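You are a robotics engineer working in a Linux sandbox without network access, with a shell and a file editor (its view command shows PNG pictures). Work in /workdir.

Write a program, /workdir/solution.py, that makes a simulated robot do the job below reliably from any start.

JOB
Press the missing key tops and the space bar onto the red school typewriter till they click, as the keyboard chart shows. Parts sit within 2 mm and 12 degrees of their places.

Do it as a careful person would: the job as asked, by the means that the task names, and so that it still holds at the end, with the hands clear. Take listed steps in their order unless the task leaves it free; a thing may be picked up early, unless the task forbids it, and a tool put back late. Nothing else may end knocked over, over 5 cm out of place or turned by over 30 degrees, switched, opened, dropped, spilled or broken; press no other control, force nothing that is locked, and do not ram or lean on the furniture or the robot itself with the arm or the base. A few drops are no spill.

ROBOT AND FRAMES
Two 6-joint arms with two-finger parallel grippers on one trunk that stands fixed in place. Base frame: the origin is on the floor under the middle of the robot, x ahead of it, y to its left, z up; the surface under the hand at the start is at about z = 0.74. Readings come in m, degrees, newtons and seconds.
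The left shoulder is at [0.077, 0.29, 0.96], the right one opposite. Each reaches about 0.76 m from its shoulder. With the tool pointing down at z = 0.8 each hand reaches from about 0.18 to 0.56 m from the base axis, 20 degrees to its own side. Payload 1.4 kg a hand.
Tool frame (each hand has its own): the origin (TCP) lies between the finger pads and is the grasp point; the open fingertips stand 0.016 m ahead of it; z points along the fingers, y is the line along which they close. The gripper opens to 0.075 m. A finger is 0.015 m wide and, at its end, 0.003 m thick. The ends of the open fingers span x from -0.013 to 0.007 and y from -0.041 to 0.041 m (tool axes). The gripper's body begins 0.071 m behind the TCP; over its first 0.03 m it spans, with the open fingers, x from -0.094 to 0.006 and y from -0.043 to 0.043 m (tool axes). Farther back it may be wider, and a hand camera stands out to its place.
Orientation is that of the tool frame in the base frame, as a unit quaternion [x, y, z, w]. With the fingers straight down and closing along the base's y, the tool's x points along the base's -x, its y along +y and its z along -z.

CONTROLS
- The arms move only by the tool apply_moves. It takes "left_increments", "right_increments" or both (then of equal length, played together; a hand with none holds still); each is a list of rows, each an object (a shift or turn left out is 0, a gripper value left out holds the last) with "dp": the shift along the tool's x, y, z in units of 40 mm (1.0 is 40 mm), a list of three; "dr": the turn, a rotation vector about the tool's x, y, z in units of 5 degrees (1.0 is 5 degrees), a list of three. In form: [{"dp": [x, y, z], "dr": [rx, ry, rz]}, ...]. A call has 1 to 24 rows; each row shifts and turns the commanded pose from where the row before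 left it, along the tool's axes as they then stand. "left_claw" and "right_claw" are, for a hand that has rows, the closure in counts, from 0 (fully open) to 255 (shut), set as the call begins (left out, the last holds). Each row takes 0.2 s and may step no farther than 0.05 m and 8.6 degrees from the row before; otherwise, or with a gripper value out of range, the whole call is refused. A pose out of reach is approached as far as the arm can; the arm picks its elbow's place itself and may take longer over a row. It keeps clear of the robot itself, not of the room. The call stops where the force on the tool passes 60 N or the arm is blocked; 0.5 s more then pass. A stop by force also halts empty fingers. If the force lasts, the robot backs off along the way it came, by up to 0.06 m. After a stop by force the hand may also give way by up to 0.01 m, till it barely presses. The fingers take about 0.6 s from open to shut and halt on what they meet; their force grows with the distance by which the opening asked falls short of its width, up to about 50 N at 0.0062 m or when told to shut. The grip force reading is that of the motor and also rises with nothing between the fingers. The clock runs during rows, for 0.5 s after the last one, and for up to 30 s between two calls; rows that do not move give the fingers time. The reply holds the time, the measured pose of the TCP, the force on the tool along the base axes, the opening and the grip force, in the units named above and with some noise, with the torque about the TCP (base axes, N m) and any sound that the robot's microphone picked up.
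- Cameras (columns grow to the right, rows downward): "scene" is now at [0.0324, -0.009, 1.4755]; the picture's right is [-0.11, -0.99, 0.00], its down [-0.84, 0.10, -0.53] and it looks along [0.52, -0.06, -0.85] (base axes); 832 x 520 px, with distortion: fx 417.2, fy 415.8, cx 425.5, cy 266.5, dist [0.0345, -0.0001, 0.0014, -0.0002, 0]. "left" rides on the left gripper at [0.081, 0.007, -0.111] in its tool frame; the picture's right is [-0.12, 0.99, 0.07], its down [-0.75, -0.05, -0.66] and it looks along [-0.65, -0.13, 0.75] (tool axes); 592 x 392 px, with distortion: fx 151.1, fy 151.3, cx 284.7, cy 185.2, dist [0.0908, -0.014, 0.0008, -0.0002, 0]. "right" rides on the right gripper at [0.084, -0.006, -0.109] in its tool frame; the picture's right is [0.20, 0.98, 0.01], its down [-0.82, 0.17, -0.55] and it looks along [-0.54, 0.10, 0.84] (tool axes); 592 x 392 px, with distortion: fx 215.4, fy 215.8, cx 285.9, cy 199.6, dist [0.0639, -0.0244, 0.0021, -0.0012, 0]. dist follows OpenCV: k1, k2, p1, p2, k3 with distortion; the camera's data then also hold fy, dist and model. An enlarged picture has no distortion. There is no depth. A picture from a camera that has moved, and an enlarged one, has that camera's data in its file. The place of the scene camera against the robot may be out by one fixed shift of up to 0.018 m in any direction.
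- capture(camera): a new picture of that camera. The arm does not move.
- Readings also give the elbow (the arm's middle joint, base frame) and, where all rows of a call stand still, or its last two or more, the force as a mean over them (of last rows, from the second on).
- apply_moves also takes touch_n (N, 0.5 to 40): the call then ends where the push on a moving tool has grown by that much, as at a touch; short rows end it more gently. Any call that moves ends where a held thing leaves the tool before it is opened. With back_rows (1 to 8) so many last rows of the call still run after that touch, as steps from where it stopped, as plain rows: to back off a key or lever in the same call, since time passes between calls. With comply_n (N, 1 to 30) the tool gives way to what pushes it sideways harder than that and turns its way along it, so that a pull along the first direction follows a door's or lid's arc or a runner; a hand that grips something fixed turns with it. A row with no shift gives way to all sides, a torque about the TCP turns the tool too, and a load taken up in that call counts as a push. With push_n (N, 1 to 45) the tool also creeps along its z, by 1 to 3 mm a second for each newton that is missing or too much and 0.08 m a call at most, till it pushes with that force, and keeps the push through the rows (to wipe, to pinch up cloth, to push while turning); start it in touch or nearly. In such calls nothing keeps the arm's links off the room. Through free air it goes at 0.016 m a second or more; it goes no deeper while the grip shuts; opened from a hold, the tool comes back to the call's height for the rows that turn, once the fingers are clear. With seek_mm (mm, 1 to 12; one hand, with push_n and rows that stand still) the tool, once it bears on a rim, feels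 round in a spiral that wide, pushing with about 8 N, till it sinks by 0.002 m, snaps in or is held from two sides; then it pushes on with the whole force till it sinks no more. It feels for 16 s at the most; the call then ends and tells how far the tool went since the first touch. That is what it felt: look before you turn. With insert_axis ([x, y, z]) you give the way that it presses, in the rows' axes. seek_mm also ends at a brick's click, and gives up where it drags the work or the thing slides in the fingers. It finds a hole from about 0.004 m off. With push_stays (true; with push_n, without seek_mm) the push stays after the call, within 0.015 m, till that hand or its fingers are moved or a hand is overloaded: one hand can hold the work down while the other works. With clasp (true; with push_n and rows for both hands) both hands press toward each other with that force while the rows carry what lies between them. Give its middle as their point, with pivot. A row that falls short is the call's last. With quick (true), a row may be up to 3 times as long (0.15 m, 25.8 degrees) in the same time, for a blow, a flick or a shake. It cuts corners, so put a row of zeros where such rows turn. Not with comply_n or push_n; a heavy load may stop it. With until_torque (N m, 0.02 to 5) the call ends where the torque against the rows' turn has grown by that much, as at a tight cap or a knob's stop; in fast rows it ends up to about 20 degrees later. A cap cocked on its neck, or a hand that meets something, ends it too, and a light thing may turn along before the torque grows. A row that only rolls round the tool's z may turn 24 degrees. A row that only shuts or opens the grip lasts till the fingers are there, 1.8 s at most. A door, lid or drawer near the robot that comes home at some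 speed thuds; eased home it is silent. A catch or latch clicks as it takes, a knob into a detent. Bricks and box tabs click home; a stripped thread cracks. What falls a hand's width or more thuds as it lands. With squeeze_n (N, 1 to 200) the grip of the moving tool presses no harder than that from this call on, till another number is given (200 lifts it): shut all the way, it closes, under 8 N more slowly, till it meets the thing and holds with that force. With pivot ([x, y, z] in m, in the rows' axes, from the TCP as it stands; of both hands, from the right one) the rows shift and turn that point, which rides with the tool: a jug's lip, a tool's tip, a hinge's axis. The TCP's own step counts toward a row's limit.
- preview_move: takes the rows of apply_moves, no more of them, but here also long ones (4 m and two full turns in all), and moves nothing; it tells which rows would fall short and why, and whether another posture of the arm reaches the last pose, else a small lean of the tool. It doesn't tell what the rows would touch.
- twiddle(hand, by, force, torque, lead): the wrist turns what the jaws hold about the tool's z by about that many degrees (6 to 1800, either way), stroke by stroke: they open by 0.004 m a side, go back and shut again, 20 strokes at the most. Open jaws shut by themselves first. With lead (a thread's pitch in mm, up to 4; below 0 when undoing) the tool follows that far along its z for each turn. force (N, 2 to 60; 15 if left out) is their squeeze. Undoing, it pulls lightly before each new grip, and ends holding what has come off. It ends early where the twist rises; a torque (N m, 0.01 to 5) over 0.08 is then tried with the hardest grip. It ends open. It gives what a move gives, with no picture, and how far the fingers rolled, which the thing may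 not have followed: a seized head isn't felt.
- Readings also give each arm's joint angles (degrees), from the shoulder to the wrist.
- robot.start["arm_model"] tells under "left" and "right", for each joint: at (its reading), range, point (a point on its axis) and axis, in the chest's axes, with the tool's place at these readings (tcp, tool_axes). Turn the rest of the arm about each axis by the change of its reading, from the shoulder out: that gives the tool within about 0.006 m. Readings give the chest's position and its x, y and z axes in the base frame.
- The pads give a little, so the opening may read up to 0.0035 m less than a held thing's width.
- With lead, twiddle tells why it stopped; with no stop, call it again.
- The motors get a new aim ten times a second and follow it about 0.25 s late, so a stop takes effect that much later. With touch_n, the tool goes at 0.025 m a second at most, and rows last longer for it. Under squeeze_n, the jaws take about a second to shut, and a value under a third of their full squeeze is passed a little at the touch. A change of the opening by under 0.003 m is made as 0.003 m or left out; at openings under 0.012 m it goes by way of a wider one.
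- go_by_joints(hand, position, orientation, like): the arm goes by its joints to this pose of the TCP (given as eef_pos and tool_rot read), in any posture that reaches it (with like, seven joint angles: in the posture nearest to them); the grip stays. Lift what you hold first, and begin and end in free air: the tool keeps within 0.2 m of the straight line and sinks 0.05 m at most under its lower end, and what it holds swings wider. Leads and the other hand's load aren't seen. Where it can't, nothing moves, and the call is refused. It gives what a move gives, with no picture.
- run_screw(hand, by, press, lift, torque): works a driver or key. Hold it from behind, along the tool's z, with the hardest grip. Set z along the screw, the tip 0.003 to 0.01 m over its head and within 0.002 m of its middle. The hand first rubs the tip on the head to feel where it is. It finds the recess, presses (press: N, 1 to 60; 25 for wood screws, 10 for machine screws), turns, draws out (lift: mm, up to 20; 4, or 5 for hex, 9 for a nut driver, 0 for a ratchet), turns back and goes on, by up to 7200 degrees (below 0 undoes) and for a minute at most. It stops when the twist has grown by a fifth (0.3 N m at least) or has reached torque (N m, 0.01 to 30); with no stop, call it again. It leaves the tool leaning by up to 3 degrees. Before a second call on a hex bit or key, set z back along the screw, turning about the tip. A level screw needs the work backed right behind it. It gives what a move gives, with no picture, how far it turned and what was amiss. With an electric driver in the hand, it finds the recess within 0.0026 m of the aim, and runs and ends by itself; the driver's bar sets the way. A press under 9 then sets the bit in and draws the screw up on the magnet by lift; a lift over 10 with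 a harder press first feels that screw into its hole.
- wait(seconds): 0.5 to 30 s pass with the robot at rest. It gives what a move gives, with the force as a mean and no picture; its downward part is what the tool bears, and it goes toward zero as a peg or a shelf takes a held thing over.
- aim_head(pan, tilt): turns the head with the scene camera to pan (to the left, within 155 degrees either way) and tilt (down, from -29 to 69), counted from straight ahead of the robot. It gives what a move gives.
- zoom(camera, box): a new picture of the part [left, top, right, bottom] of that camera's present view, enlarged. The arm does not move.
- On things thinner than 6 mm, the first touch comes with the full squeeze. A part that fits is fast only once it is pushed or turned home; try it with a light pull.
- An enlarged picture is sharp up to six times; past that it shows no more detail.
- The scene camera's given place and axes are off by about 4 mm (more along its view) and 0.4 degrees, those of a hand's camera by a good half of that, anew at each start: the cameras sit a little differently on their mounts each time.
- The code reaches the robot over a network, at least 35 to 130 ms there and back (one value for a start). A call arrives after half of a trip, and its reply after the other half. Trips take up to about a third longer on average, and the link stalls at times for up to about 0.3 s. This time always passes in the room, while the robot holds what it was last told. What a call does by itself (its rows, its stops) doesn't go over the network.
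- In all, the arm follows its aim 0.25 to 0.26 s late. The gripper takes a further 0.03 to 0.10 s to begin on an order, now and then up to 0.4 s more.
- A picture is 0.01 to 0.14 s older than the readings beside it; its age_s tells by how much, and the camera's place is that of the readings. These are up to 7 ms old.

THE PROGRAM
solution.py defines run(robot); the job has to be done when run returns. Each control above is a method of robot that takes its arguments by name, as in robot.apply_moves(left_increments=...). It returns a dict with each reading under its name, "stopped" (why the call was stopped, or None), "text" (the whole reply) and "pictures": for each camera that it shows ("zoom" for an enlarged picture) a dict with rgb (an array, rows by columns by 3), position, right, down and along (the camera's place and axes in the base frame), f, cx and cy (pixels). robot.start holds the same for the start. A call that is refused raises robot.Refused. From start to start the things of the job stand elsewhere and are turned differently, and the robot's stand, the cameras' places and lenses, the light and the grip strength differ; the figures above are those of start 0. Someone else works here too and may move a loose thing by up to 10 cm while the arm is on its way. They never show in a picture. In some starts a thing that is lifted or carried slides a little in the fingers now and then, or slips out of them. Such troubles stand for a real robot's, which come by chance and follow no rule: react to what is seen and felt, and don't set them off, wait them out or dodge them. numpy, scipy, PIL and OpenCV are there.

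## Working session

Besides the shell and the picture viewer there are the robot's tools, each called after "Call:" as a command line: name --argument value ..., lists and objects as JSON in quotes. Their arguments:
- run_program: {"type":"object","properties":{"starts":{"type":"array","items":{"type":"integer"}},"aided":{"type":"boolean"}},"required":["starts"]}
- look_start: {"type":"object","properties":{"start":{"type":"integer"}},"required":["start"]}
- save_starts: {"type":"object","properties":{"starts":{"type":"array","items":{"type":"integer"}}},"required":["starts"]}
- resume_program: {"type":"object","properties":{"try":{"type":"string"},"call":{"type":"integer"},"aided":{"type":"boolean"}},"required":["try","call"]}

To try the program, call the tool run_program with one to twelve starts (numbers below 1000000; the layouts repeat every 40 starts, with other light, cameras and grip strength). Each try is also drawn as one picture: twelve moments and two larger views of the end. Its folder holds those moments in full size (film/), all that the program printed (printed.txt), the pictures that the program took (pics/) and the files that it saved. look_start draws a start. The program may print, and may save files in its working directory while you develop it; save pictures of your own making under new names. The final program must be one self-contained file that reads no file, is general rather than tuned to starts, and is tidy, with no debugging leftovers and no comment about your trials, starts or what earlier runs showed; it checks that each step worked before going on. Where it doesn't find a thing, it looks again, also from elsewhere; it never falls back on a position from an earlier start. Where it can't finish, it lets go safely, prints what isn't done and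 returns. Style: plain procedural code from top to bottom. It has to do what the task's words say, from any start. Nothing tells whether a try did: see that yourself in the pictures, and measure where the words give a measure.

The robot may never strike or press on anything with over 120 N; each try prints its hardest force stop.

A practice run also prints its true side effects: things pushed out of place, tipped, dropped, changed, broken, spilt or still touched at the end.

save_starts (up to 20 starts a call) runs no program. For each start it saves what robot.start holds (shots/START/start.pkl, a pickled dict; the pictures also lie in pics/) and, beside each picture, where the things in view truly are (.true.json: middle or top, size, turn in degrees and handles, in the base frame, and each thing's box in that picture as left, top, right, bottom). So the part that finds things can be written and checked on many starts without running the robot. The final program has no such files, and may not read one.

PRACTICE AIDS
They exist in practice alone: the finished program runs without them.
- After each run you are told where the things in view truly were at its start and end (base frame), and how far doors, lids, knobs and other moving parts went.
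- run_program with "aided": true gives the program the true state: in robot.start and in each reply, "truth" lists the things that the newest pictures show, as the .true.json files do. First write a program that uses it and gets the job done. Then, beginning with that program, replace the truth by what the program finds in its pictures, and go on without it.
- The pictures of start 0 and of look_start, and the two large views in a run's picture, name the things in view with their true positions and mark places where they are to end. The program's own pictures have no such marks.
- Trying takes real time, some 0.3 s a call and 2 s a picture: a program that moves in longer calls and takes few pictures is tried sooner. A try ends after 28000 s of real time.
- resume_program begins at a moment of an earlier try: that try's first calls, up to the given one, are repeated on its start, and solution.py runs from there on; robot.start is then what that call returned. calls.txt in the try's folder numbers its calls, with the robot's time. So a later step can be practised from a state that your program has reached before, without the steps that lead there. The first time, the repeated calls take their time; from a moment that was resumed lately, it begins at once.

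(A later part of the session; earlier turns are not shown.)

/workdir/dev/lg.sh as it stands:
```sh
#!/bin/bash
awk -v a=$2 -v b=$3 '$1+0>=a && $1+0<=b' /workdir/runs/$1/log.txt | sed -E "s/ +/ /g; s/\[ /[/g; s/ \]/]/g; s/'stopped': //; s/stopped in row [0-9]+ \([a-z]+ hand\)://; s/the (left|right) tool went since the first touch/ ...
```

View /workdir/tmp/a.png

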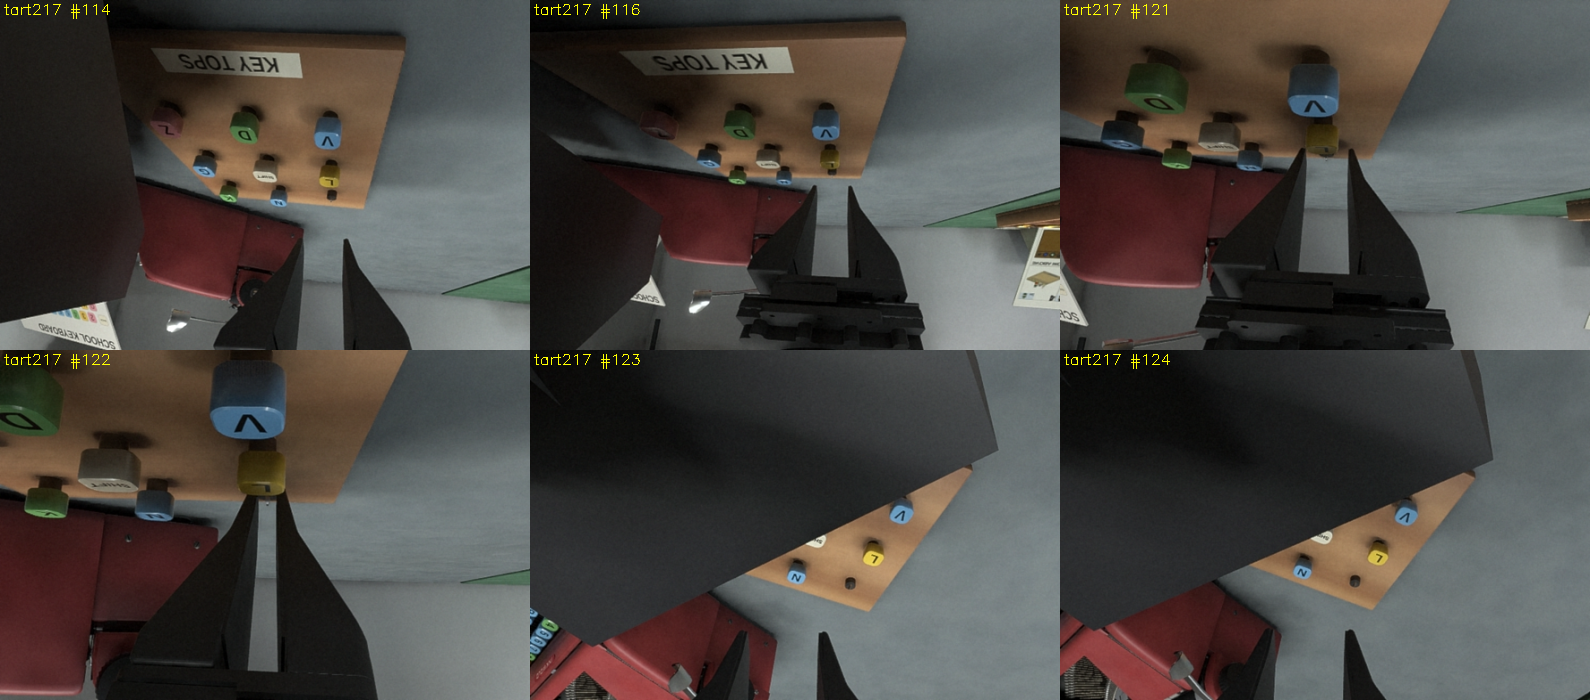

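```bash
cd /workdir && grep -E "slid|SETBACK|!|RACK|PART" runs/048_start217/log.txt | sed -E "s/ +/ /g; s/\(the readings.*//; s/#.*//" | awk '$1>330' | cut -c1-190 | head -34; echo; dev/lg.sh 048_start219 327 372 130 | grep -E "haul|eased"; dev/lg.sh 048_start219 755 800 130 | grep -E "haul|eased";  dev/lg.sh 048_start259 208 258 130 | grep -E "haul|eased"; dev/lg.sh 048_start259 701 797 130 | grep -E "haul|eased"
```

```text
 346.6 ! {'stopped': 'stopped in row 2 (left hand): the force on the tool passed its limit at 65 N 
 353.8 slid [ 17.13 519.07 772.53] -54.43 
 353.8 SETBACK it could not be slid within reach
 353.8 RACK [-29.15 148.95 0. ] left [-47.63 41.69] 0 69.06
 375.8 ! {'stopped': 'stopped in row 2 (left hand): the arm was blocked; '}
 381.3 ! {'stopped': 'stopped in row 2 (left hand): the force on the tool passed its limit at 63 N 
 390.7 ! {'left hand out of reach, ': "row 5 (row 5: the arm would meet the robot's body; short by 0.021 m and 5.0 degrees)"}
 392.9 ! {'left hand out of reach, ': "row 1 (row 1: the arm would meet the robot's body; short by 0.01 m and 0.0 degrees)"}
 393.8 ! {'left hand out of reach, ': "row 2 (row 2: the arm would meet the robot's body; short by 0.005 m and 0.0 degrees)"}
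 394.6 ! {'left hand out of reach, ': "row 1 (row 1: the arm would meet the robot's body; short by 0.021 m and 0.0 degrees)"}
 395.4 ! {'left hand out of reach, ': "row 1 (row 1: the arm would meet the robot's body; short by 0.009 m and 0.0 degrees)"}
 396.2 ! {'left hand out of reach, ': "row 1 (row 1: the arm would meet the robot's body; short by 0.02 m and 0.0 degrees)"}
 396.9 ! {'left hand out of reach, ': "row 1 (row 1: the arm would meet the robot's body; short by 0.008 m and 0.0 degrees)"}
 397.8 ! {'left hand out of reach, ': "row 1 (row 1: the arm would meet the robot's body; short by 0.02 m and 0.0 degrees)"}
 398.5 ! {'left hand out of reach, ': "row 1 (row 1: the arm would meet the robot's body; short by 0.009 m and 0.0 degrees)"}
 399.3 ! {'left hand out of reach, ': "row 1 (row 1: the arm would meet the robot's body; short by 0.02 m and 0.0 degrees)"}
 400.0 ! {'left hand out of reach, ': "row 1 (row 1: the arm would meet the robot's body; short by 0.009 m and 0.0 degrees)"}
 400.8 ! {'left hand out of reach, ': "row 1 (row 1: the arm would meet the robot's body; short by 0.019 m and 0.0 degrees)"}
 401.6 ! {'left hand out of reach, ': "row 1 (row 1: the arm would meet the robot's body; short by 0.009 m and 0.0 degrees)"}
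 402.4 ! {'left hand out of reach, ': "row 1 (row 1: the arm would meet the robot's body; short by 0.02 m and 0.0 degrees)"}
 403.1 ! {'left hand out of reach, ': "row 1 (row 1: the arm would meet the robot's body; short by 0.009 m and 0.0 degrees)"}
 403.1 slid [ 43.1 500.39 766.36] -54.27 
 403.1 RACK [-14.61 173.29 0. ] left [-47.63 41.69] 0 59.87
 404.0 ! {'left hand out of reach, ': "row 1 (row 1: the arm would meet the robot's body; short by 0.02 m and 0.0 degrees)"}
 404.8 ! {'left hand out of reach, ': "row 1 (row 1: the arm would meet the robot's body; short by 0.009 m and 0.0 degrees)"}
 405.6 ! {'left hand out of reach, ': "row 1 (row 1: the arm would meet the robot's body; short by 0.02 m and 0.0 degrees)"}
 406.3 ! {'left hand out of reach, ': "row 1 (row 1: the arm would meet the robot's body; short by 0.009 m and 0.0 degrees)"}
 407.1 ! {'left hand out of reach, ': "row 1 (row 1: the arm would meet the robot's body; short by 0.021 m and 0.0 degrees)"}
 407.9 ! {'left hand out of reach, ': "row 1 (row 1: the arm would meet the robot's body; short by 0.01 m and 0.0 degrees)"}
 408.6 ! {'left hand out of reach, ': "row 1 (row 1: the arm would meet the robot's body; short by 0.021 m and 0.0 degrees)"}
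 409.4 ! {'left hand out of reach, ': "row 1 (row 1: the arm would meet the robot's body; short by 0.008 m and 0.0 degrees)"}
 410.2 ! {'left hand out of reach, ': "row 1 (row 1: the arm would meet the robot's body; short by 0.019 m and 0.0 degrees)"}
 410.9 ! {'left hand out of reach, ': "row 1 (row 1: the arm would meet the robot's body; short by 0.009 m and 0.0 degrees)"}
 411.7 ! {'left hand out of reach, ': "row 1 (row 1: the arm would meet the robot's body; short by 0.02 m and 0.0 degrees)"}

 355.2 haul 8 [0. 0.5 0.1] [-0.03 0.27 0.12] 9.6 [-3.7, 1.5, 1.5] -0.1
 356.1 haul 8 [-4.51 -10.86 0.63] [-1.41 0.27 0.82] 9.9 [6.6, 5.1, -1.2] 1.5
 357.1 haul 8 [-8.39 -20.05 2.15] [-3.54 0.04 1.94] 10.2 [8.3, 6.6, -3.9] 2.1
 357.8 haul 7 [-11.83 -27.87 3.58] [-5.6 -0.08 2.88] 10.2 [10.6, 8.5, -3.8] 2.2
 359.0 haul 7 [-20.41 -48.79 7.2] [-10.42 -0.4 4.21] 10.8 [8.4, 18.7, -14.2] 3.4
 360.1 haul 7 [-28.79 -66.68 8.19] [-14.78 -0.68 5.48] 10.8 [17.3, 20.8, -11.5] 4.3
 361.3 haul 7 [-34.37 -80.45 13.87] [-18.7 -0.64 6.11] 10.8 [18.4, 23.0, -12.7] 4.8
 362.2 haul 7 [-37.51 -91. 19.28] [-21.73 -0.37 6.75] 10.8 [20.2, 25.6, -12.5] 5.5
 365.7 eased 10.8 [-0.8, 7.4, 1.3] [-0.56, 0.07, -0.51]
 782.7 haul 6 [0. -0.1 0.1] [0. 0. 0.] 9.6 [-2.8, 1.6, 0.7] -0.1
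 783.7 haul 6 [-4.11 -12.86 1.39] [-1.67 0.87 1.6] 10.2 [-1.1, 8.8, -0.1] 0.0
 784.6 haul 6 [-7.78 -23.4 3.06] [-4.28 1.64 3.17] 10.5 [8.7, 7.2, 0.5] 1.5
 785.6 haul 6 [-11.08 -33.03 7.52] [-6.77 2.36 4.44] 10.5 [9.1, 9.9, -5.6] 1.8
 786.3 haul 5 [-14.24 -41.41 9.13] [-9.08 2.93 5.65] 10.5 [11.7, 11.1, -2.7] 2.4
 787.6 haul 5 [-22.35 -62.04 16.13] [-13.44 3.56 6.73] 11.4 [14.0, 21.5, -11.0] 4.1
 788.7 haul 5 [-30.08 -79.09 22.19] [-17.83 4.53 7.82] 11.4 [17.5, 23.6, -10.4] 5.1
 789.7 haul 5 [-36.01 -89.33 29.75] [-21.26 5.2 8.] 11.4 [18.8, 21.1, -12.9] 6.4
 793.4 eased 11.1 [0.7, 8.0, -2.1] [-0.75, 0.03, -0.58]
 249.2 haul 10 [0.3 -0.8 0.1] [-0.13 0.05 0.09] 33.3 [-1.2, -0.7, 0.9] -0.1
 250.8 haul 10 [0. 0. 0.] [-0. -0. -0.] 33.7 [0.3, -4.6, 3.0] -0.8
 251.7 eased 33.7 [9.1, 1.9, 0.1] [0.23, 0.39, 0.59]
 738.5 haul 7 [0.1 -0.1 0.3] [0.03 -0.06 -0.15] 32.9 [-10.7, 6.4, 5.8] -0.3
 739.5 haul 7 [5.14 -12.22 3.58] [0.33 0.87 -0.2] 32.9 [-29.7, 28.3, 10.6] 3.6
 740.5 haul 6 [8.26 -20.24 9.42] [-0.12 2.92 -0.93] 32.9 [-31.3, 34.7, 14.1] 10.3
 741.6 haul 7 [0. 0. 0.] [0. 0. 0.] 32.9 [-5.9, 14.0, 0.4] 9.9
 743.0 eased 32.9 [-19.8, 21.5, 8.4] [-1.66, -1.79, -0.98]
 779.2 haul 10 [0.2 0.4 0.] [0. -0.09 0.11] 9.6 [-1.1, 0.6, 1.1] 0.0
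 780.3 haul 10 [-9.01 -9.53 0.86] [-2.13 -0.22 1.24] 10.0 [1.1, 9.3, 0.6] 0.2
 781.2 haul 10 [-17.21 -17.46 2.] [-4.7 -0.69 2.57] 10.4 [14.5, 2.9, -4.0] 2.8
 782.3 haul 9 [-24.23 -23.75 5.] [-7.19 -1.06 3.7] 10.4 [16.1, 5.4, -8.2] 2.9
 783.5 haul 9 [-35.78 -41.8 8.34] [-11.62 -0.24 5.13] 11.1 [14.0, 15.1, -7.1] 3.8
 784.5 haul 9 [-41.27 -54.14 13.4] [-15.17 0.84 6.25] 10.7 [14.1, 16.0, -7.6] 5.2
 785.5 haul 8 [-43.27 -60.37 18.08] [-17.29 1.7 6.12] 10.4 [17.1, 15.3, -10.3] 6.1
 786.7 haul 8 [-49.36 -69.45 23.45] [-19.18 2.51 6.27] 10.0 [17.8, 17.5, -11.4] 9.4
 787.7 haul 7 [-46.07 -70.4 27.65] [-19.92 3.17 5.31] 9.6 [14.3, 19.4, -8.7] 9.9
 788.8 haul 6 [-48. -75.19 31.32] [-21.06 4.14 4.23] 9.6 [19.8, 15.7, -10.1] 14.5
 790.6 haul 1 [0. 0. 0.] [0. -0. 0.] 0.0 [0.1, 0.6, -0.8] 52.4
 790.6 eased 0.0 [0.1, 0.6, -0.8] [0.02, 0.03, -0.02]
```

```bash
cd /workdir; wc -l dev/p*.py; cat dev/p0.py dev/p2.py
```

```text
  173 dev/p0.py
  213 dev/p1.py
  154 dev/p2.py
  230 dev/p3.py
  113 dev/p4.py
  252 dev/p5.py
  267 dev/p6.py
  206 dev/p7.py
  141 dev/p9.py
 1749 total
"""Fit the missing key tops and the space bar to the school typewriter.

The hand cameras locate the keyboard and the racks by their lettering, and every approach is
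corrected from those pictures. Lengths are in millimetres, angles in degrees, poses are 4 x 4.
A thing's own frame has x to the right, y to its back and z up. A part's frame lies in its top face.
"""
from contextlib import suppress
from functools import lru_cache
from itertools import product
from types import SimpleNamespace

import cv2
import numpy as np
from numpy.linalg import inv, norm
from scipy.ndimage import minimum_filter
from scipy.optimize import linear_sum_assignment
from scipy.spatial.transform import Rotation
import pickle, time  #D
np.set_printoptions(suppress=True, linewidth=200, precision=2)  #D

LIMIT = 99  #D
HANDS = {"left": 1, "right": -1}

# Outlines of the lettering, in tenths of a millimetre from the middle of a key.
@GLYPHS
GLYPHS["fingertips"] = "-12,0 12,0 21,13 35,100 -35,100 -21,13"
GLYPHS["socket"] = "-11,-30 11,-30 11,30 -11,30"
GLYPHS["knob"] = "-150,-150 150,-150 150,150 -150,150|-47,-20 -20,-47 20,-47 47,-20 47,20 20,47 -20,47 -47,20"
GLYPH_FIELDS = {"SHIFT": (7.0, 2.8), "fingertips": (8.0, 5.0)}

# Rows of the keyboard: legends, x of the first key, pitch, y, z.
FITTED_ROWS = [
    (list("234567890"), -77.7, 18.49, -48.75, 66.4),
    (list("QWERTYUIOP") + ["half"], -87.1, 18.39, -67.8, 57.45),
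    ([";", "cent"], 83.1, 17.95, -86.35, 48.5),
    ([",", "/"], 55.5, 36.75, -105.25, 39.5),
]
PLAIN_ROWS = [
    (["-"], 88.7, 0.0, -48.75, 66.4),
    (["BACK", "TAB"], -98.5, 210.0, -48.75, 66.4),
    (["REL"], 117.0, 0.0, -77.0, 48.5),
    (["LOCK"], -99.5, 0.0, -86.35, 48.5),
    (["."], 73.9, 0.0, -105.25, 39.5),
]
MISSING_ROWS = [
    (["space bar"], 8.0, 0.0, -124.6, 37.0),
    (["SHIFT"], 111.05, 0.0, -106.2, 39.5),
    (list("MNBVCXZ"), 36.95, -18.49, -105.05, 39.5),
    (["SHIFT"], -94.1, 0.0, -106.2, 39.5),
    (list("LKJHGFDSA"), 65.0, -18.13, -86.35, 48.5),
]
COLOURS = {"2QAZ0P;/- half cent": (205, 140, 138), "3WSX9OL.": (195, 170, 62), "4EDC8IK,": (105, 155, 98),
           "5RFV6TGB7YHNUJM": (110, 150, 185)}
IVORY, RED = (205, 200, 180), (150, 65, 60)
KEY_SIZE = (14.3, 13.0, 10.0)
PART_SIZES = {"SHIFT": (16.7, 13.0, 10.0), "space bar": (124.6, 15.0, 11.0)}
CUBE = np.array(list(product((-1, 1), repeat=3)))

# Boxes round the typewriter: left, right, front, back, top.
TYPEWRITER_BOXES = [
    (-125, 140, -150, -75, 50),
    (-130, 145, -75, -35, 70),
    (-130, 145, -35, 55, 110),
    (-165, 175, 55, 148, 150),
    (-182, -140, 15, 130, 150),
]
# Its housing more closely, for the fingers: middle of the top and size of each box.
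HOUSING = [((8, -139, 27), (256, 14, 27)), ((8, 53, 85), (262, 176, 85))] + [
    ((x, y, top), (14, 50, top)) for x in (-114, 130) for y, top in ((-110, 40), (-60, 62))]
# For sliding it: its outline and how its weight bears on the table.
FOOTPRINT = np.array([(x, y, 0) for x in np.linspace(-128, 142, 14) for y in np.linspace(-144, 140, 14)
                      if x in (-128, 142) or y in (-144, 140)])
CARRIAGE_CORNERS = np.array(list(product((-170, 0, 175), (55, 145), (0,))) + [(-128, -144, 0), (142, -144, 0)])
WEIGHT_CENTRE, FEET_RADIUS = (5.0, 10.0), 133.0
ROLLER, ROLLER_END = (8.0, 87.5, 104.0), 161.5
# Where to take it, by the front rim or by either knob of its roller, with which opening, and with which leans of the hand.
# At the left knob the hand has to pass under the return lever.
HANDLES = [((8.0, -139.5, 23.0), 25, (20, 30, 10, 40, -20, -30, -10, -40)),
           ((161.0, 87.5, 102.0), 48, (40, 50, 30, 60, 20)), ((-145.0, 87.5, 102.0), 48, (-65, -70))]

# The racks: pegs, label, and the board's half width, front, top, bottom and back without and with the bar.
PEGS = [(47.63 * column, 41.69 * row, 0.0) for row in (1, 0, -1) for column in (-1, 0, 1)]
BAR_PEGS, PEG_TOP = (0.0, 83.5, 1.0), -5.5
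LABEL = list(zip("KEYTOPS", (-20.67, -13.92, -7.54, 0.84, 7.52, 14.58, 21.0)))
LABEL_Y, LABEL_Z, LABEL_SIZE = -69.5, -15.35, 0.885
BOARD_SIDE, BOARD_FRONT, BOARD_TOP, BOARD_BOTTOM = 78.95, -76.95, -15.7, -23.7
BOARD_BACKS = (70.9, 100.3)

# The room of the chart, seen from midway between the racks: left, right, front, back.
CHART_ROOM = (130, 900, 220, 900)

# The corner of the fingertips that faces the camera, in the tool frame.
FINGERTIP = (6.5, 0.0, 16.0)
# Points on the outer sides of the fingers, opened for a loose key.
FINGER_POINTS = np.array([(x, side * y, z) for z, back, y in ((15, -8, 11), (8, -12, 12), (0, -16, 13), (-8, -20, 14), (-16, -25, 15))
                          for x in np.linspace(back, 6, 4) for side in (-1, 1)])
# Points on the gripper's body, wrist and camera that have to stay off the typewriter.
HAND_POINTS = np.array(list(product((6, -45, -90), (-65, -30, 0, 30, 65), (-68,)))
                       + list(product((-10, -80), (-35, 35), (-130, -190)))
                       + list(product((65, 100), (-20, 20), (-95, -125))), float)

# How far from their expected places marks are sought, pass by pass.
NEAR, FAR, WIDE = (8, 2.5), (25, 8, 2.5), (70, 25, 8, 2.5)


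class Setback(Exception):
    """A step did not work out."""


# ---------------------------------------------------------------- geometry

def shift(x=0.0, y=0.0, z=0.0):
    pose = np.eye(4)
    pose[:3, 3] = x, y, z
    return pose


def turn(x=0.0, y=0.0, z=0.0):
    pose = np.eye(4)
    pose[:3, :3] = cv2.Rodrigues(np.radians([x, y, z]))[0]
    return pose


def scaled(factor):
    return np.diag([factor, factor, factor, 1.0])


def rigid(pose):
    return pose @ scaled(1 / norm(pose[:3, 0]))


def turn_of(pose):
    return Rotation.from_matrix(pose[:3, :3]).as_rotvec(degrees=True)


def yaw_of(pose):
    return np.degrees(np.arctan2(-pose[0, 1], pose[1, 1]))


def bearing_of(vectors):
    return np.degrees(np.arctan2(vectors[..., 1], vectors[..., 0]))


def attitude(heading, lean):
    """The tool with its fingers down, leaning so that they point toward the heading. Also takes arrays."""
    angles = np.stack(np.broadcast_arrays(heading, 180 - np.asarray(lean)), axis=-1)
    poses = np.tile(np.eye(4), (angles.size // 2, 1, 1))
    poses[:, :3, :3] = Rotation.from_euler("ZY", angles.reshape(-1, 2), degrees=True).as_matrix()
    return poses.reshape(*angles.shape[:-1], 4, 4)


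def apply(matrix, points):
    return np.asarray(points, float) @ matrix[:3, :3].T + matrix[:3, 3]


def project(matrix, points):
    rays = apply(matrix, points)
    return rays[..., :2] / np.maximum(rays[..., 2:], 1e-3)


def unit(vectors):
    return vectors / norm(vectors, axis=-1, keepdims=True)


def dot(first, second):
    return (first * second).sum(axis=-1)


def carried(poses, points):
    """Where points of the hand are, for any array of tool poses."""
    return points @ np.swapaxes(poses[..., :3, :3], -1, -2) + poses[..., None, :3, 3]


# ---------------------------------------------------------------- moving the arms

def tool_pose(job, hand):
    pose = shift(*1000 * np.array(job.now[hand + "_eef_pos"]))
    pose[:3, :3] = Rotation.from_quat(job.now[hand + "_tool_rot"]).as_matrix()
    return pose


def opening(job, hand):
    return 1000 * job.now[hand + "_width"]


def shoulder_of(hand):
    return np.array([60.0, 300.0 * HANDS[hand], 960.0])


def off_body(poses):
    """How far the hand stays from the robot's crossbar, column and shoulders."""
    x, y, z = np.moveaxis(carried(poses, np.vstack([HAND_POINTS, (6, -25, 16), (6, 25, 16)])), -1, 0)
    return np.min([np.max([x - 164, abs(y) - 437, z - 860], axis=0), np.maximum(x + 15, abs(y) - 75),
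                   np.hypot(x - 52, abs(y) - 300) - 55], axis=(0, -1))


def reach_margin(hand, poses):
    """Roughly how many millimetres tool poses lie inside what the arm can do."""
    across, fingers = poses[..., :3, 0], poses[..., :3, 2]
    wrist = poses[..., :3, 3] - 166 * fingers - 45 * across - shoulder_of(hand)
    outward = unit(wrist * [1, 1, 0])
    normal = np.cross([0, 0, 1], outward)
    link = unit(fingers - normal * dot(fingers, normal)[..., None])
    radius, height = dot(wrist - 74 * link, outward) - 20, (wrist - 74 * link)[..., 2]
    upper, lower, span = 264.0, 252.3, np.hypot(radius, height)
    bend = np.arccos(np.clip((span ** 2 - upper ** 2 - lower ** 2) / (2 * upper * lower), -1, 1))
    shoulder = np.arctan2(radius, height) - np.arctan2(lower * np.sin(bend), upper + lower * np.cos(bend))
    pitch = np.degrees(np.arctan2(dot(link, outward), link[..., 2]) % (2 * np.pi) - shoulder - bend) - 13.8
    level = np.cross(normal, link)
    roll = np.degrees(np.arctan2(dot(np.cross(level, across), fingers), dot(level, across)))
    return np.min([upper + lower - span, span - 170, 2 * (88 - abs(pitch)), 2 * (118 - abs(roll)),
                   2 * off_body(poses)], axis=0)


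def clearance(job, hand, poses, points=HAND_POINTS):
    """How far points of the hand stay from the typewriter."""
    if job.keyboard is None:
        return np.full(poses.shape[:-2], np.inf)
    x, y, z = np.moveaxis(carried(inv(frame_of(job, job.keyboard, hand)) @ poses, points), -1, 0)
    return np.min([np.max([left - x, x - right, front - y, y - back, z - top], axis=0).min(axis=-1)
                   for left, right, front, back, top in TYPEWRITER_BOXES], axis=0)


def play(job, hand, rows, width=None, **options):
    if width is not None:
        options[hand + "_claw"] = int(np.clip(round(255 * (1 - width / 75)), 0, 255))
    for first in range(0, len(rows), 24):
        job.now = job.robot.apply_moves(**{hand + "_increments": rows[first:first + 24]}, **options)
        job.sounds.append(str(job.now.get("heard") or ""))
        extra = {k: v for k, v in job.now.items() if not k.startswith(("left_", "right_", "chest", "head", "stopped in", "stops so")) and k not in ("text", "pictures", "truth", "clock") and v is not None and "joints allow" not in k}  #D
        extra and note(job, "  !", str(extra).replace("the commanded pose is now the measured one", "").replace("the force on the tool changed by as much as was asked; the commanded pose now lies on the row's line, as far along as the tool got", "touch").replace("approached as far as the arm can", "")[:300])  #D
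        for part in job.parts:
            if part.on == hand and (opening(job, hand) < 7 or "left the tool" in job.now["text"]):
                part.on, part.place = None, tool_pose(job, hand)
                raise Setback("it slipped from the fingers")
        if job.now["stopped"] or "out of reach" in job.now["text"]:
            break


def follow(job, hand, poses, width=None, **options):
    rows = []
    for before, after in zip([tool_pose(job, hand)] + poses, poses):
        step = inv(before) @ after
        rows.append({"dp": (step[:3, 3] / 40).tolist(), "dr": (turn_of(step) / 5).tolist()})
    play(job, hand, rows, width, **options)


def line(start, goal, stride):
    way, twist = goal[:3, 3] - start[:3, 3], turn_of(inv(start) @ goal)
    count = int(max(norm(way) / stride, norm(twist) / 8)) + 1
    return [shift(*way * i / count) @ start @ turn(*twist * i / count) for i in range(1, count + 1)]


def move(job, hand, goal, stride=10, width=None, **options):
    follow(job, hand, line(tool_pose(job, hand), goal, stride), width, **options)


def plan_way(job, hand, start, goal, margin):
    """Poses along the straight way, raised, drawn in and leaned wherever the typewriter or the arm's reach ask for it."""
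    ends = np.array([[*pose[:3, 3], yaw_of(pose), np.degrees(np.arctan2(-pose[2, 0], -pose[2, 2]))]
                     for pose in (start, goal)])
    way = ends[1] - ends[0]
    shares = np.pad(np.linspace(0, 1, int(max(norm(way[:3]) / 30, norm(way[3:]) / 6)) + 2), 7, mode="edge")
    straight = ends[0] + np.outer(shares, way)
    rise, pull, lean = np.mgrid[0:200:20, 0:140:20, -10:25:5]
    inward = unit((shoulder_of(hand) - straight[:, :3]) * [1, 1, 0])
    span = 65 if job.parts[0].on == hand else 12
    tips = np.array([(span * np.cos(angle) * side, 0, 22 + span * np.sin(angle) * side)
                     for side, angle in product((-1, -0.5, 0, 0.5, 1), -np.radians(ends[:, 4]))])
    lowest = min(start[2, 3], goal[2, 3], 810)
    layers, totals = [], [np.where((rise == 0) & (pull == 0) & (lean == 0), 0, np.inf)]
    for (*place, heading, leaning), back, share in zip(straight, inward, shares):
        poses = attitude(heading, leaning + lean)
        poses[..., :3, 3] = place + pull[..., None] * back + rise[..., None] * [0, 0, 1]
        from_ends = np.minimum(*(norm(poses[..., :2, 3] - end[:2], axis=-1) + abs(heading - end[3]) for end in ends))
        room = clearance(job, hand, poses, np.vstack([HAND_POINTS, tips]))
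        lacks = [3 * (margin - reach_margin(hand, poses)), np.minimum(20 + from_ends / 3, 40) - room,
                 lowest + np.minimum(from_ends / 3, 15) - poses[..., 2, 3]]
        cost = (np.maximum(lacks, 0) ** 2).sum(axis=0) + (rise + pull + 4 * abs(lean)) / 4
        layers.append(poses)
        totals.append(cost + minimum_filter(totals[-1], 3))
    slants = [turn_of(inv(attitude(*end[3:])) @ pose) for end, pose in zip(ends, (start, goal))]
    way, chosen = [goal], totals[0]
    for poses, total, share in zip(layers[::-1], totals[::-1], shares[::-1]):
        best = np.unravel_index((total + minimum_filter(chosen, 3)).argmin(), total.shape)
        chosen = np.full(total.shape, np.inf)
        chosen[best] = 0
        way.append(poses[best] @ turn(*(1 - share) * slants[0] + share * slants[1]))
    return [start] + way[::-1]


def travel(job, hand, goal, width=None, stride=45):
    """Go through the air, turning the hand by way of straight ahead. Where the arm falls short, keep farther in."""
    for margin in (12, 20, 28, 36):
        way = plan_way(job, hand, tool_pose(job, hand), goal, margin)
        follow(job, hand, [pose for before, after in zip(way, way[1:]) if not np.allclose(before, after)
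                           for pose in line(before, after, stride)], width)
        if job.now["stopped"]:
            break
        if norm(tool_pose(job, hand)[:3, 3] - goal[:3, 3]) < 40:
            return
        if "robot's body" in job.now["text"]:
            move(job, hand, shift(30, 0, 20) @ tool_pose(job, hand))
    raise Setback("the hand did not get there")


def bench_of(job):
    """A level frame midway between the racks, with x toward the right one."""
    right, left = sorted((rack.level[:3, 3] - rack.slid for rack in job.racks), key=lambda middle: middle[1])
    return shift(*(left + right) / 2) @ turn(z=bearing_of(right - left))


def park(job, hand):
    """A wall may stand beside the bench, so the hand goes outward only once it is known how the bench runs."""
    bearing = yaw_of(bench_of(job)) + 90 + 28 * HANDS[hand] if len(job.racks) == 2 else 0
    goal = shift(*shoulder_of(hand)) @ turn(z=bearing) @ shift(245, 0, 30) @ attitude(0, 12)
    if norm(goal[:3, 3] - tool_pose(job, hand)[:3, 3]) > 40:
        travel(job, hand, goal)


def make_room(job, hand):
    job.working = hand
    for other in HANDS:
        if other != hand:
            park(job, other)
```

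```bash
cd /workdir; cat dev/p6.py
```

```text
# ---------------------------------------------------------------- sliding things within reach

def depth_in(room, points):
    (left, right, front, back), x, y = room, points[..., 0], points[..., 1]
    return np.min([x - left, right - x, y - front, back - y], axis=0)


def intrusion(job, poses):
    """How deep the typewriter, at these poses, would be in the room of each rack, the chart and the table's edge."""
    bench = bench_of(job)
    rooms = [(rack.level, FOOTPRINT, (-100, 100, -100, rack.back + 22)) for rack in job.racks]
    rooms += [(bench, CARRIAGE_CORNERS, CHART_ROOM), (bench, FOOTPRINT, (-900, 900, -900, -125))]
    return np.stack([depth_in(room, carried(inv(frame) @ poses, points)).max(axis=-1)
                     for frame, points, room in rooms], axis=-1)


@lru_cache(maxsize=None)
def glides_of(*handle):
    """How the typewriter moves, step by step, if a point of it is drawn in each of many directions."""
    lever = np.subtract(handle, WEIGHT_CENTRE)
    glides = []
    for angle in np.radians(np.arange(0, 360, 15)):
        x, y = 20 * np.cos(angle), 20 * np.sin(angle)
        yaw = np.degrees((lever[0] * y - lever[1] * x) / (lever @ lever + FEET_RADIUS ** 2))
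        step = shift(x, y) @ shift(*handle) @ turn(z=yaw) @ inv(shift(*handle))
        glides.append([np.linalg.matrix_power(step, count) for count in range(11)])
    return np.array(glides)


def strokes_from(job, pose):
    """What one hand can do with the typewriter at a pose: (cost, pose after it, what drag needs).

    The longer a stroke, the farther it may stray, and the more room it has to leave to the racks.
    """
    allowed = np.maximum(intrusion(job, job.keyboard.level), 0) - np.outer(range(11), (1.5, 1.5, 0, 0))
    for place, width, leans in HANDLES:
        glides = glides_of(*place[:2])
        grips = [shift(*place) @ attitude(180 * (lean > 0), abs(lean)) @ shift(1, 0, -9) for lean in leans]
        holds = [(hand, grip) for hand, grip in product(HANDS, grips)
                 if reach_margin(hand, pose @ grip @ [shift(), shift(z=-75)]).min() > 10]
        if not holds:
            continue
        failures = [sum(hand == tried[0] and np.allclose(grip, tried[1]) for tried in job.keyboard.failed)
                    for hand, grip in holds]
        poses = pose @ glides
        low, raised = (np.array([reach_margin(hand, poses @ grip @ shift(z=back)) for hand, grip in holds])
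                       for back in (0, -60))
        rooms = np.minimum(np.minimum.accumulate(low, axis=-1), 8 + raised).clip(max=30)
        merits = np.where(rooms > 10, rooms / 3 - 25 * np.reshape(failures, (-1, 1, 1)), -np.inf)
        bumps = np.maximum.accumulate(np.maximum(intrusion(job, poses) - allowed, 0).sum(axis=-1), axis=-1)
        for way, count in np.argwhere((rooms.max(axis=0) > 10) & (bumps < 15)):
            if count > 1:
                hand, grip = holds[merits[:, way, count].argmax()]
                cost = 22 + width / 3 + 4 * bumps[way, count] - merits[:, way, count].max() + count / 2
                yield cost, poses[way, count], (hand, grip, width, glides[way, 1:count + 1])


def plan_strokes(job):
    """Search for strokes that are worth their trouble, toward a place between the racks where the keys face the robot."""
    bench, start = bench_of(job), job.keyboard.level
    to_goal = inv(bench @ shift(0, np.clip(540 - norm(bench[:2, 3]), 30, 110)))
    plans, best = [(0, 0, start, [])], (2 * hardship(job, start), [])
    for _ in range(8):
        cells = {}
        for _, spent, pose, strokes in plans:
            for cost, end, stroke in strokes_from(job, pose):
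                off = to_goal @ end
                promise = spent + cost + norm(off[:2, 3]) + 4 * abs(yaw_of(off))
                cell = (*np.round(end[:2, 3] / 35), round(yaw_of(end) / 12))
                if spent + cost < best[0] and promise < cells.get(cell, (np.inf,))[0]:
                    cells[cell] = promise, spent + cost, end, strokes + [stroke]
        plans = sorted(cells.values(), key=lambda plan: plan[0])[:30]
        for _, spent, pose, strokes in plans[:12]:
            if abs(yaw_of(to_goal @ pose)) < 60 and spent < best[0]:
                best = min(best, (spent + 2 * hardship(job, pose), strokes), key=lambda plan: plan[0])
    plan_strokes.info = best[0]  #D
    return best[1]


def sight_knob(job, hand, grip):
    """Correct the typewriter's place by the screw in the end of a roller knob, as that shows from several sides."""
    pose, side = frame_of(job, job.keyboard, hand), np.sign(grip[0, 3])
    face = pose @ shift(*ROLLER) @ turn(y=90 * side) @ shift(z=ROLLER_END)
    sights, screw = [], np.zeros(3)
    for aside, higher in ((-35, 0), (35, 0), (0, 0), (-45, 20), (45, 20), (0, 20)):
        stance = shift(z=higher) @ rigid(face @ shift(*screw) @ inv(face) @ pose @ grip)
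        for run_up in (12, 0):
            move(job, hand, stance @ shift(0, aside - run_up, -70), 15)
        view = snap(job, hand, apply(face, screw), 2.5)
        score, offset = spot_screw(view, face)
        note(job, " knob #%d" % job.shots, score, offset)  #D
        if score > 0.55:
            ray = unit(apply(inv(face), view.eye) - offset)
            sights.append((np.eye(3) - np.outer(ray, ray), offset))
            screw = np.linalg.solve(sum(across for across, _ in sights) + np.eye(3) / 200,
                                    sum(across @ offset for across, offset in sights))
        if len(sights) == 3:
            break
    note(job, " knob off", screw, *[norm(across @ (screw - offset)) for across, offset in sights])  #D
    if len(sights) < 2 or max(norm(across @ (screw - offset)) for across, offset in sights) > 6:
        raise Setback("the knob to slide it by was not seen")
    remember(job.keyboard, hand, face @ shift(*screw) @ inv(face) @ pose)


def take_hold(job, hand, thing, grip, width):
    """Bring the hand along its fingers to a grip, given in the thing's frame, and close it. Tells whether it holds."""
    travel(job, hand, above(job, hand, thing, grip, shift(), -75), width)
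    if grip[2, 3] > ROLLER[2] - 20:
        sight_knob(job, hand, grip)
    descend(job, hand, thing, grip, shift(), (-45, -30, -20, -12, -6, -2, 0))
    snap(job, hand, tool_pose(job, hand)[:3, 3], 2)  #D
    note(job, " at handle", grip[:3, 3], np.degrees(np.arcsin(-grip[2, 0])), deviation(job, hand, thing, grip, shift())[:3, 3], job.now[hand + "_force"], *job.info)  #D
    play(job, hand, [{}] * 8, 0, squeeze_n=6)
    snap(job, hand, tool_pose(job, hand)[:3, 3], 3); note(job, " hold #%d" % job.shots, opening(job, hand), job.now[hand + "_force"])  #D
    return 2 < opening(job, hand) < 0.8 * width


def level_motion(start, end):
    """What a motion of the hand amounts to for a thing that stays on the table."""
    return shift(*end[:2, 3]) @ turn(z=turn_of(end @ inv(start))[2]) @ shift(*-start[:2, 3])


def haul(job, hand, thing, glide):
    """Bring the gripped thing along a glide. The typewriter slides more easily if the hand takes some of its weight.

    The arm is soft, so its aim has to run ahead, and is taken back at the end.
    """
    aim = start = tool_pose(job, hand)
    way = [start] + [thing.level @ step @ inv(thing.level) @ start for step in glide]
    stood = frame_of(job, thing, hand)
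    squeeze, rise = (48, 16) if thing is job.keyboard else (15, 0)
    thing.seen = {hand: thing.seen.get(hand, thing.level)}
    play(job, hand, [{}] * 3, 0, squeeze_n=squeeze)
    for _ in range(len(way) + 4):
        reached = tool_pose(job, hand)
        aim = reached if job.now["stopped"] else aim
        ahead = way[1 + np.argmin([norm((pose - reached)[:3, 3]) for pose in way]):]
        note(job, " haul", len(ahead), (aim - reached)[:3, 3], turn_of(inv(aim) @ reached), opening(job, hand), job.now[hand + "_force"], reached[2, 3] - start[2, 3])  #D
        if opening(job, hand) < 2:
            break
        remember(thing, hand, level_motion(start, reached) @ stood)
        if not ahead or "limit" in str(job.now["stopped"]) or norm((aim - reached)[:3, 3]) > 100:
            break
        force = job.now[hand + "_force"]
        level = np.clip(reached[2, 3] + 0.6 * (force[2] + norm(force[:2]) / 2), start[2, 3], start[2, 3] + rise)
        goal = shift(z=level - ahead[0][2, 3]) @ ahead[0]
        aim = aim @ inv(reached) @ goal
        move(job, hand, goal, 11)
    if not job.now["stopped"]:
        move(job, hand, tool_pose(job, hand) @ inv(aim) @ tool_pose(job, hand))
    if opening(job, hand) > 2:
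        move(job, hand, shift(z=start[2, 3] - 1 - tool_pose(job, hand)[2, 3]) @ tool_pose(job, hand), 3)
        remember(thing, hand, level_motion(start, tool_pose(job, hand)) @ stood)


def keep_in_sight(job, hand, thing):
    """Keys that face away from one hand may show to the other. If not, the hand's own way tells where they went."""
    for looker in sorted(HANDS, key=lambda looker: looker != hand):
        with suppress(Setback):
            overlook(job, looker, thing)
            return
        thing.seen.pop(looker, None)


def drag(job, thing, hand, grip, width, glide):
    """Take a thing with a grip and slide it over the table through the poses of a glide."""
    thing.failed.append((hand, grip))
    keep_in_sight(job, hand, thing)
    make_room(job, hand)
    held = take_hold(job, hand, thing, grip, width)
    before = thing.level
    if held:
        haul(job, hand, thing, glide)
        note(job, " eased", opening(job, hand), job.now[hand + "_force"], job.now[hand + "_wrist_torque"])  #D
    play(job, hand, [{}] * 4, opening(job, hand) + 16)
    move(job, hand, tool_pose(job, hand) @ shift(z=-75), 7)
    keep_in_sight(job, hand, thing)
    note(job, " slid", thing.level[:3, 3], yaw_of(thing.level), *job.info, *[(t["centre"], t["yaw"]) for t in job.truth or [] if "typew" in t["name"]])  #D
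    thing.slid = thing.slid + (apply(thing.level, thing.middle) - apply(before, thing.middle)) * [1, 1, 0]
    if not held or norm(((thing.level - before) @ grip)[:2, 3]) < 10:
        raise Setback("it could not be slid within reach")
    thing.failed.clear()


def moved(thing, change):
    return SimpleNamespace(level=change @ thing.level, seen={hand: change @ pose for hand, pose in thing.seen.items()})


def to_shoulders(rack):
    return sorted(((shoulder_of(hand) - rack.level[:3, 3]) * [1, 1, 0] for hand in HANDS), key=norm)


def plan_push(job, rack):
    """The way outward for a rack whose keys lie so near a shoulder that the hand has no room above them."""
    inward = to_shoulders(rack)[0]
    cramped = norm(inward) < 340 and norm(inward + rack.slid) < 240 and bool(parts_on(job, rack))
    return cramped * (inward - 375 * unit(inward))


def plan_pull(job, room):
    """The shortest pull on its rack that lets the space bar be carried: zero if it needs none, None if none helps."""
    bar = job.parts[0]
    if not any(bar.on is rack for rack in job.racks):
        return np.zeros(3)
    for inward, length in product(to_shoulders(bar.on), (0, 25, 35, 45, 60, 80, 100)):
        way = length * unit(inward)
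        if direct_carry(job, bar, (moved(bar.on, shift(*way)), bar.place)).room > room + 5 * (length > 0):
            return way
    return None


def plan_slide(job):
    """The rack that has to be slid before the work can go on, and its way, or None."""
    slides = [(rack, plan_push(job, rack)) for rack in job.racks] + [(job.parts[0].on, plan_pull(job, 9))]
    return next((slide for slide in slides if np.any(slide[1])), None)


def lead_of(peg, rack, way):
    """How well a peg suits for sliding its rack: the farther ahead of the middle, and the less beside it, the better."""
    ahead = unit(way @ rack.level[:3, :3])
    return np.dot(peg, ahead) / 5 - abs(np.cross(peg, ahead)[2]) / 2


def hardship(job, pose):
    """What makes the work harder with the typewriter at this pose: changes of hands, slants, places out of reach."""
    keyboard = moved(job.keyboard, pose @ inv(job.keyboard.level))
    trial = SimpleNamespace(**{**vars(job), "working": None, "keyboard": keyboard})
    total = 300 * (plan_pull(trial, 9) is None)
    for part in job.parts:
        if part.on is not None and part.on is not job.keyboard:
            source = moved(part.on, shift(*plan_push(job, part.on))), part.place
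            carry, press = direct_carry(trial, part, source), plan_press(trial, part)
            total += np.clip((52 - carry.merit) / 2.5, 0, 12) + max(48 - press.merit, 0) / 5 + 300 * (press.room < 12)
            if carry.room < 10 and part.name in GLYPHS:
                carry = carry_via(trial, part, source, lone_stems(trial, job.parts[-8::3]))
                total += 300 if carry.room < 10 else max(30 - carry.merit, 0)
    return total


def slide_typewriter(job):
    """If the hands cannot work well on the typewriter as it stands, turn it to the robot and draw it near."""
    keep_in_sight(job, max(HANDS, key=lambda hand: HANDS[hand] * job.keyboard.level[1, 3]), job.keyboard)
    if hardship(job, job.keyboard.level) < 100:
        return
    for _ in range(24):
        strokes = plan_strokes(job)
        note(job, "STROKES", job.keyboard.level[:3, 3], yaw_of(job.keyboard.level), [(s[0], len(s[3]), round(yaw_of(s[3][-1]))) for s in strokes], plan_strokes.info, time.process_time())  #D
        if not strokes:
            return
        attempt(job, drag, job.keyboard, *strokes[0])


def slide_rack(job, rack, way):
    """Slide a rack some way over the table, by the bare peg that best leads it."""
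    goal = shift(*(way + 3 * unit(way)) @ rack.level[:3, :3])
    pegs = [peg @ shift(z=PEG_TOP) for _, peg in bare_pegs(job, [rack])]
    if not pegs:
        raise Setback("its rack has no bare peg to slide it by")
    holds = [(quarter, hand, peg, grip_pose(quarter, lean, 7))
             for quarter, hand, peg, lean in product((0, 35, -35), HANDS, pegs, (20, 30, 40, 10))]
    merits = [2 * min(ease(job, hand, rack, peg, grip), ease(job, hand, rack, goal @ peg, grip))
              + lead_of(peg[:3, 3], rack, way) - abs(quarter) / 2 for quarter, hand, peg, grip in holds]
    _, hand, peg, grip = holds[np.argmax(merits)]
    note(job, "RACK", way, hand, peg[:2, 3], _, max(merits))  #D
    drag(job, rack, hand, peg @ grip, 25, line(shift(), goal, 20))
```

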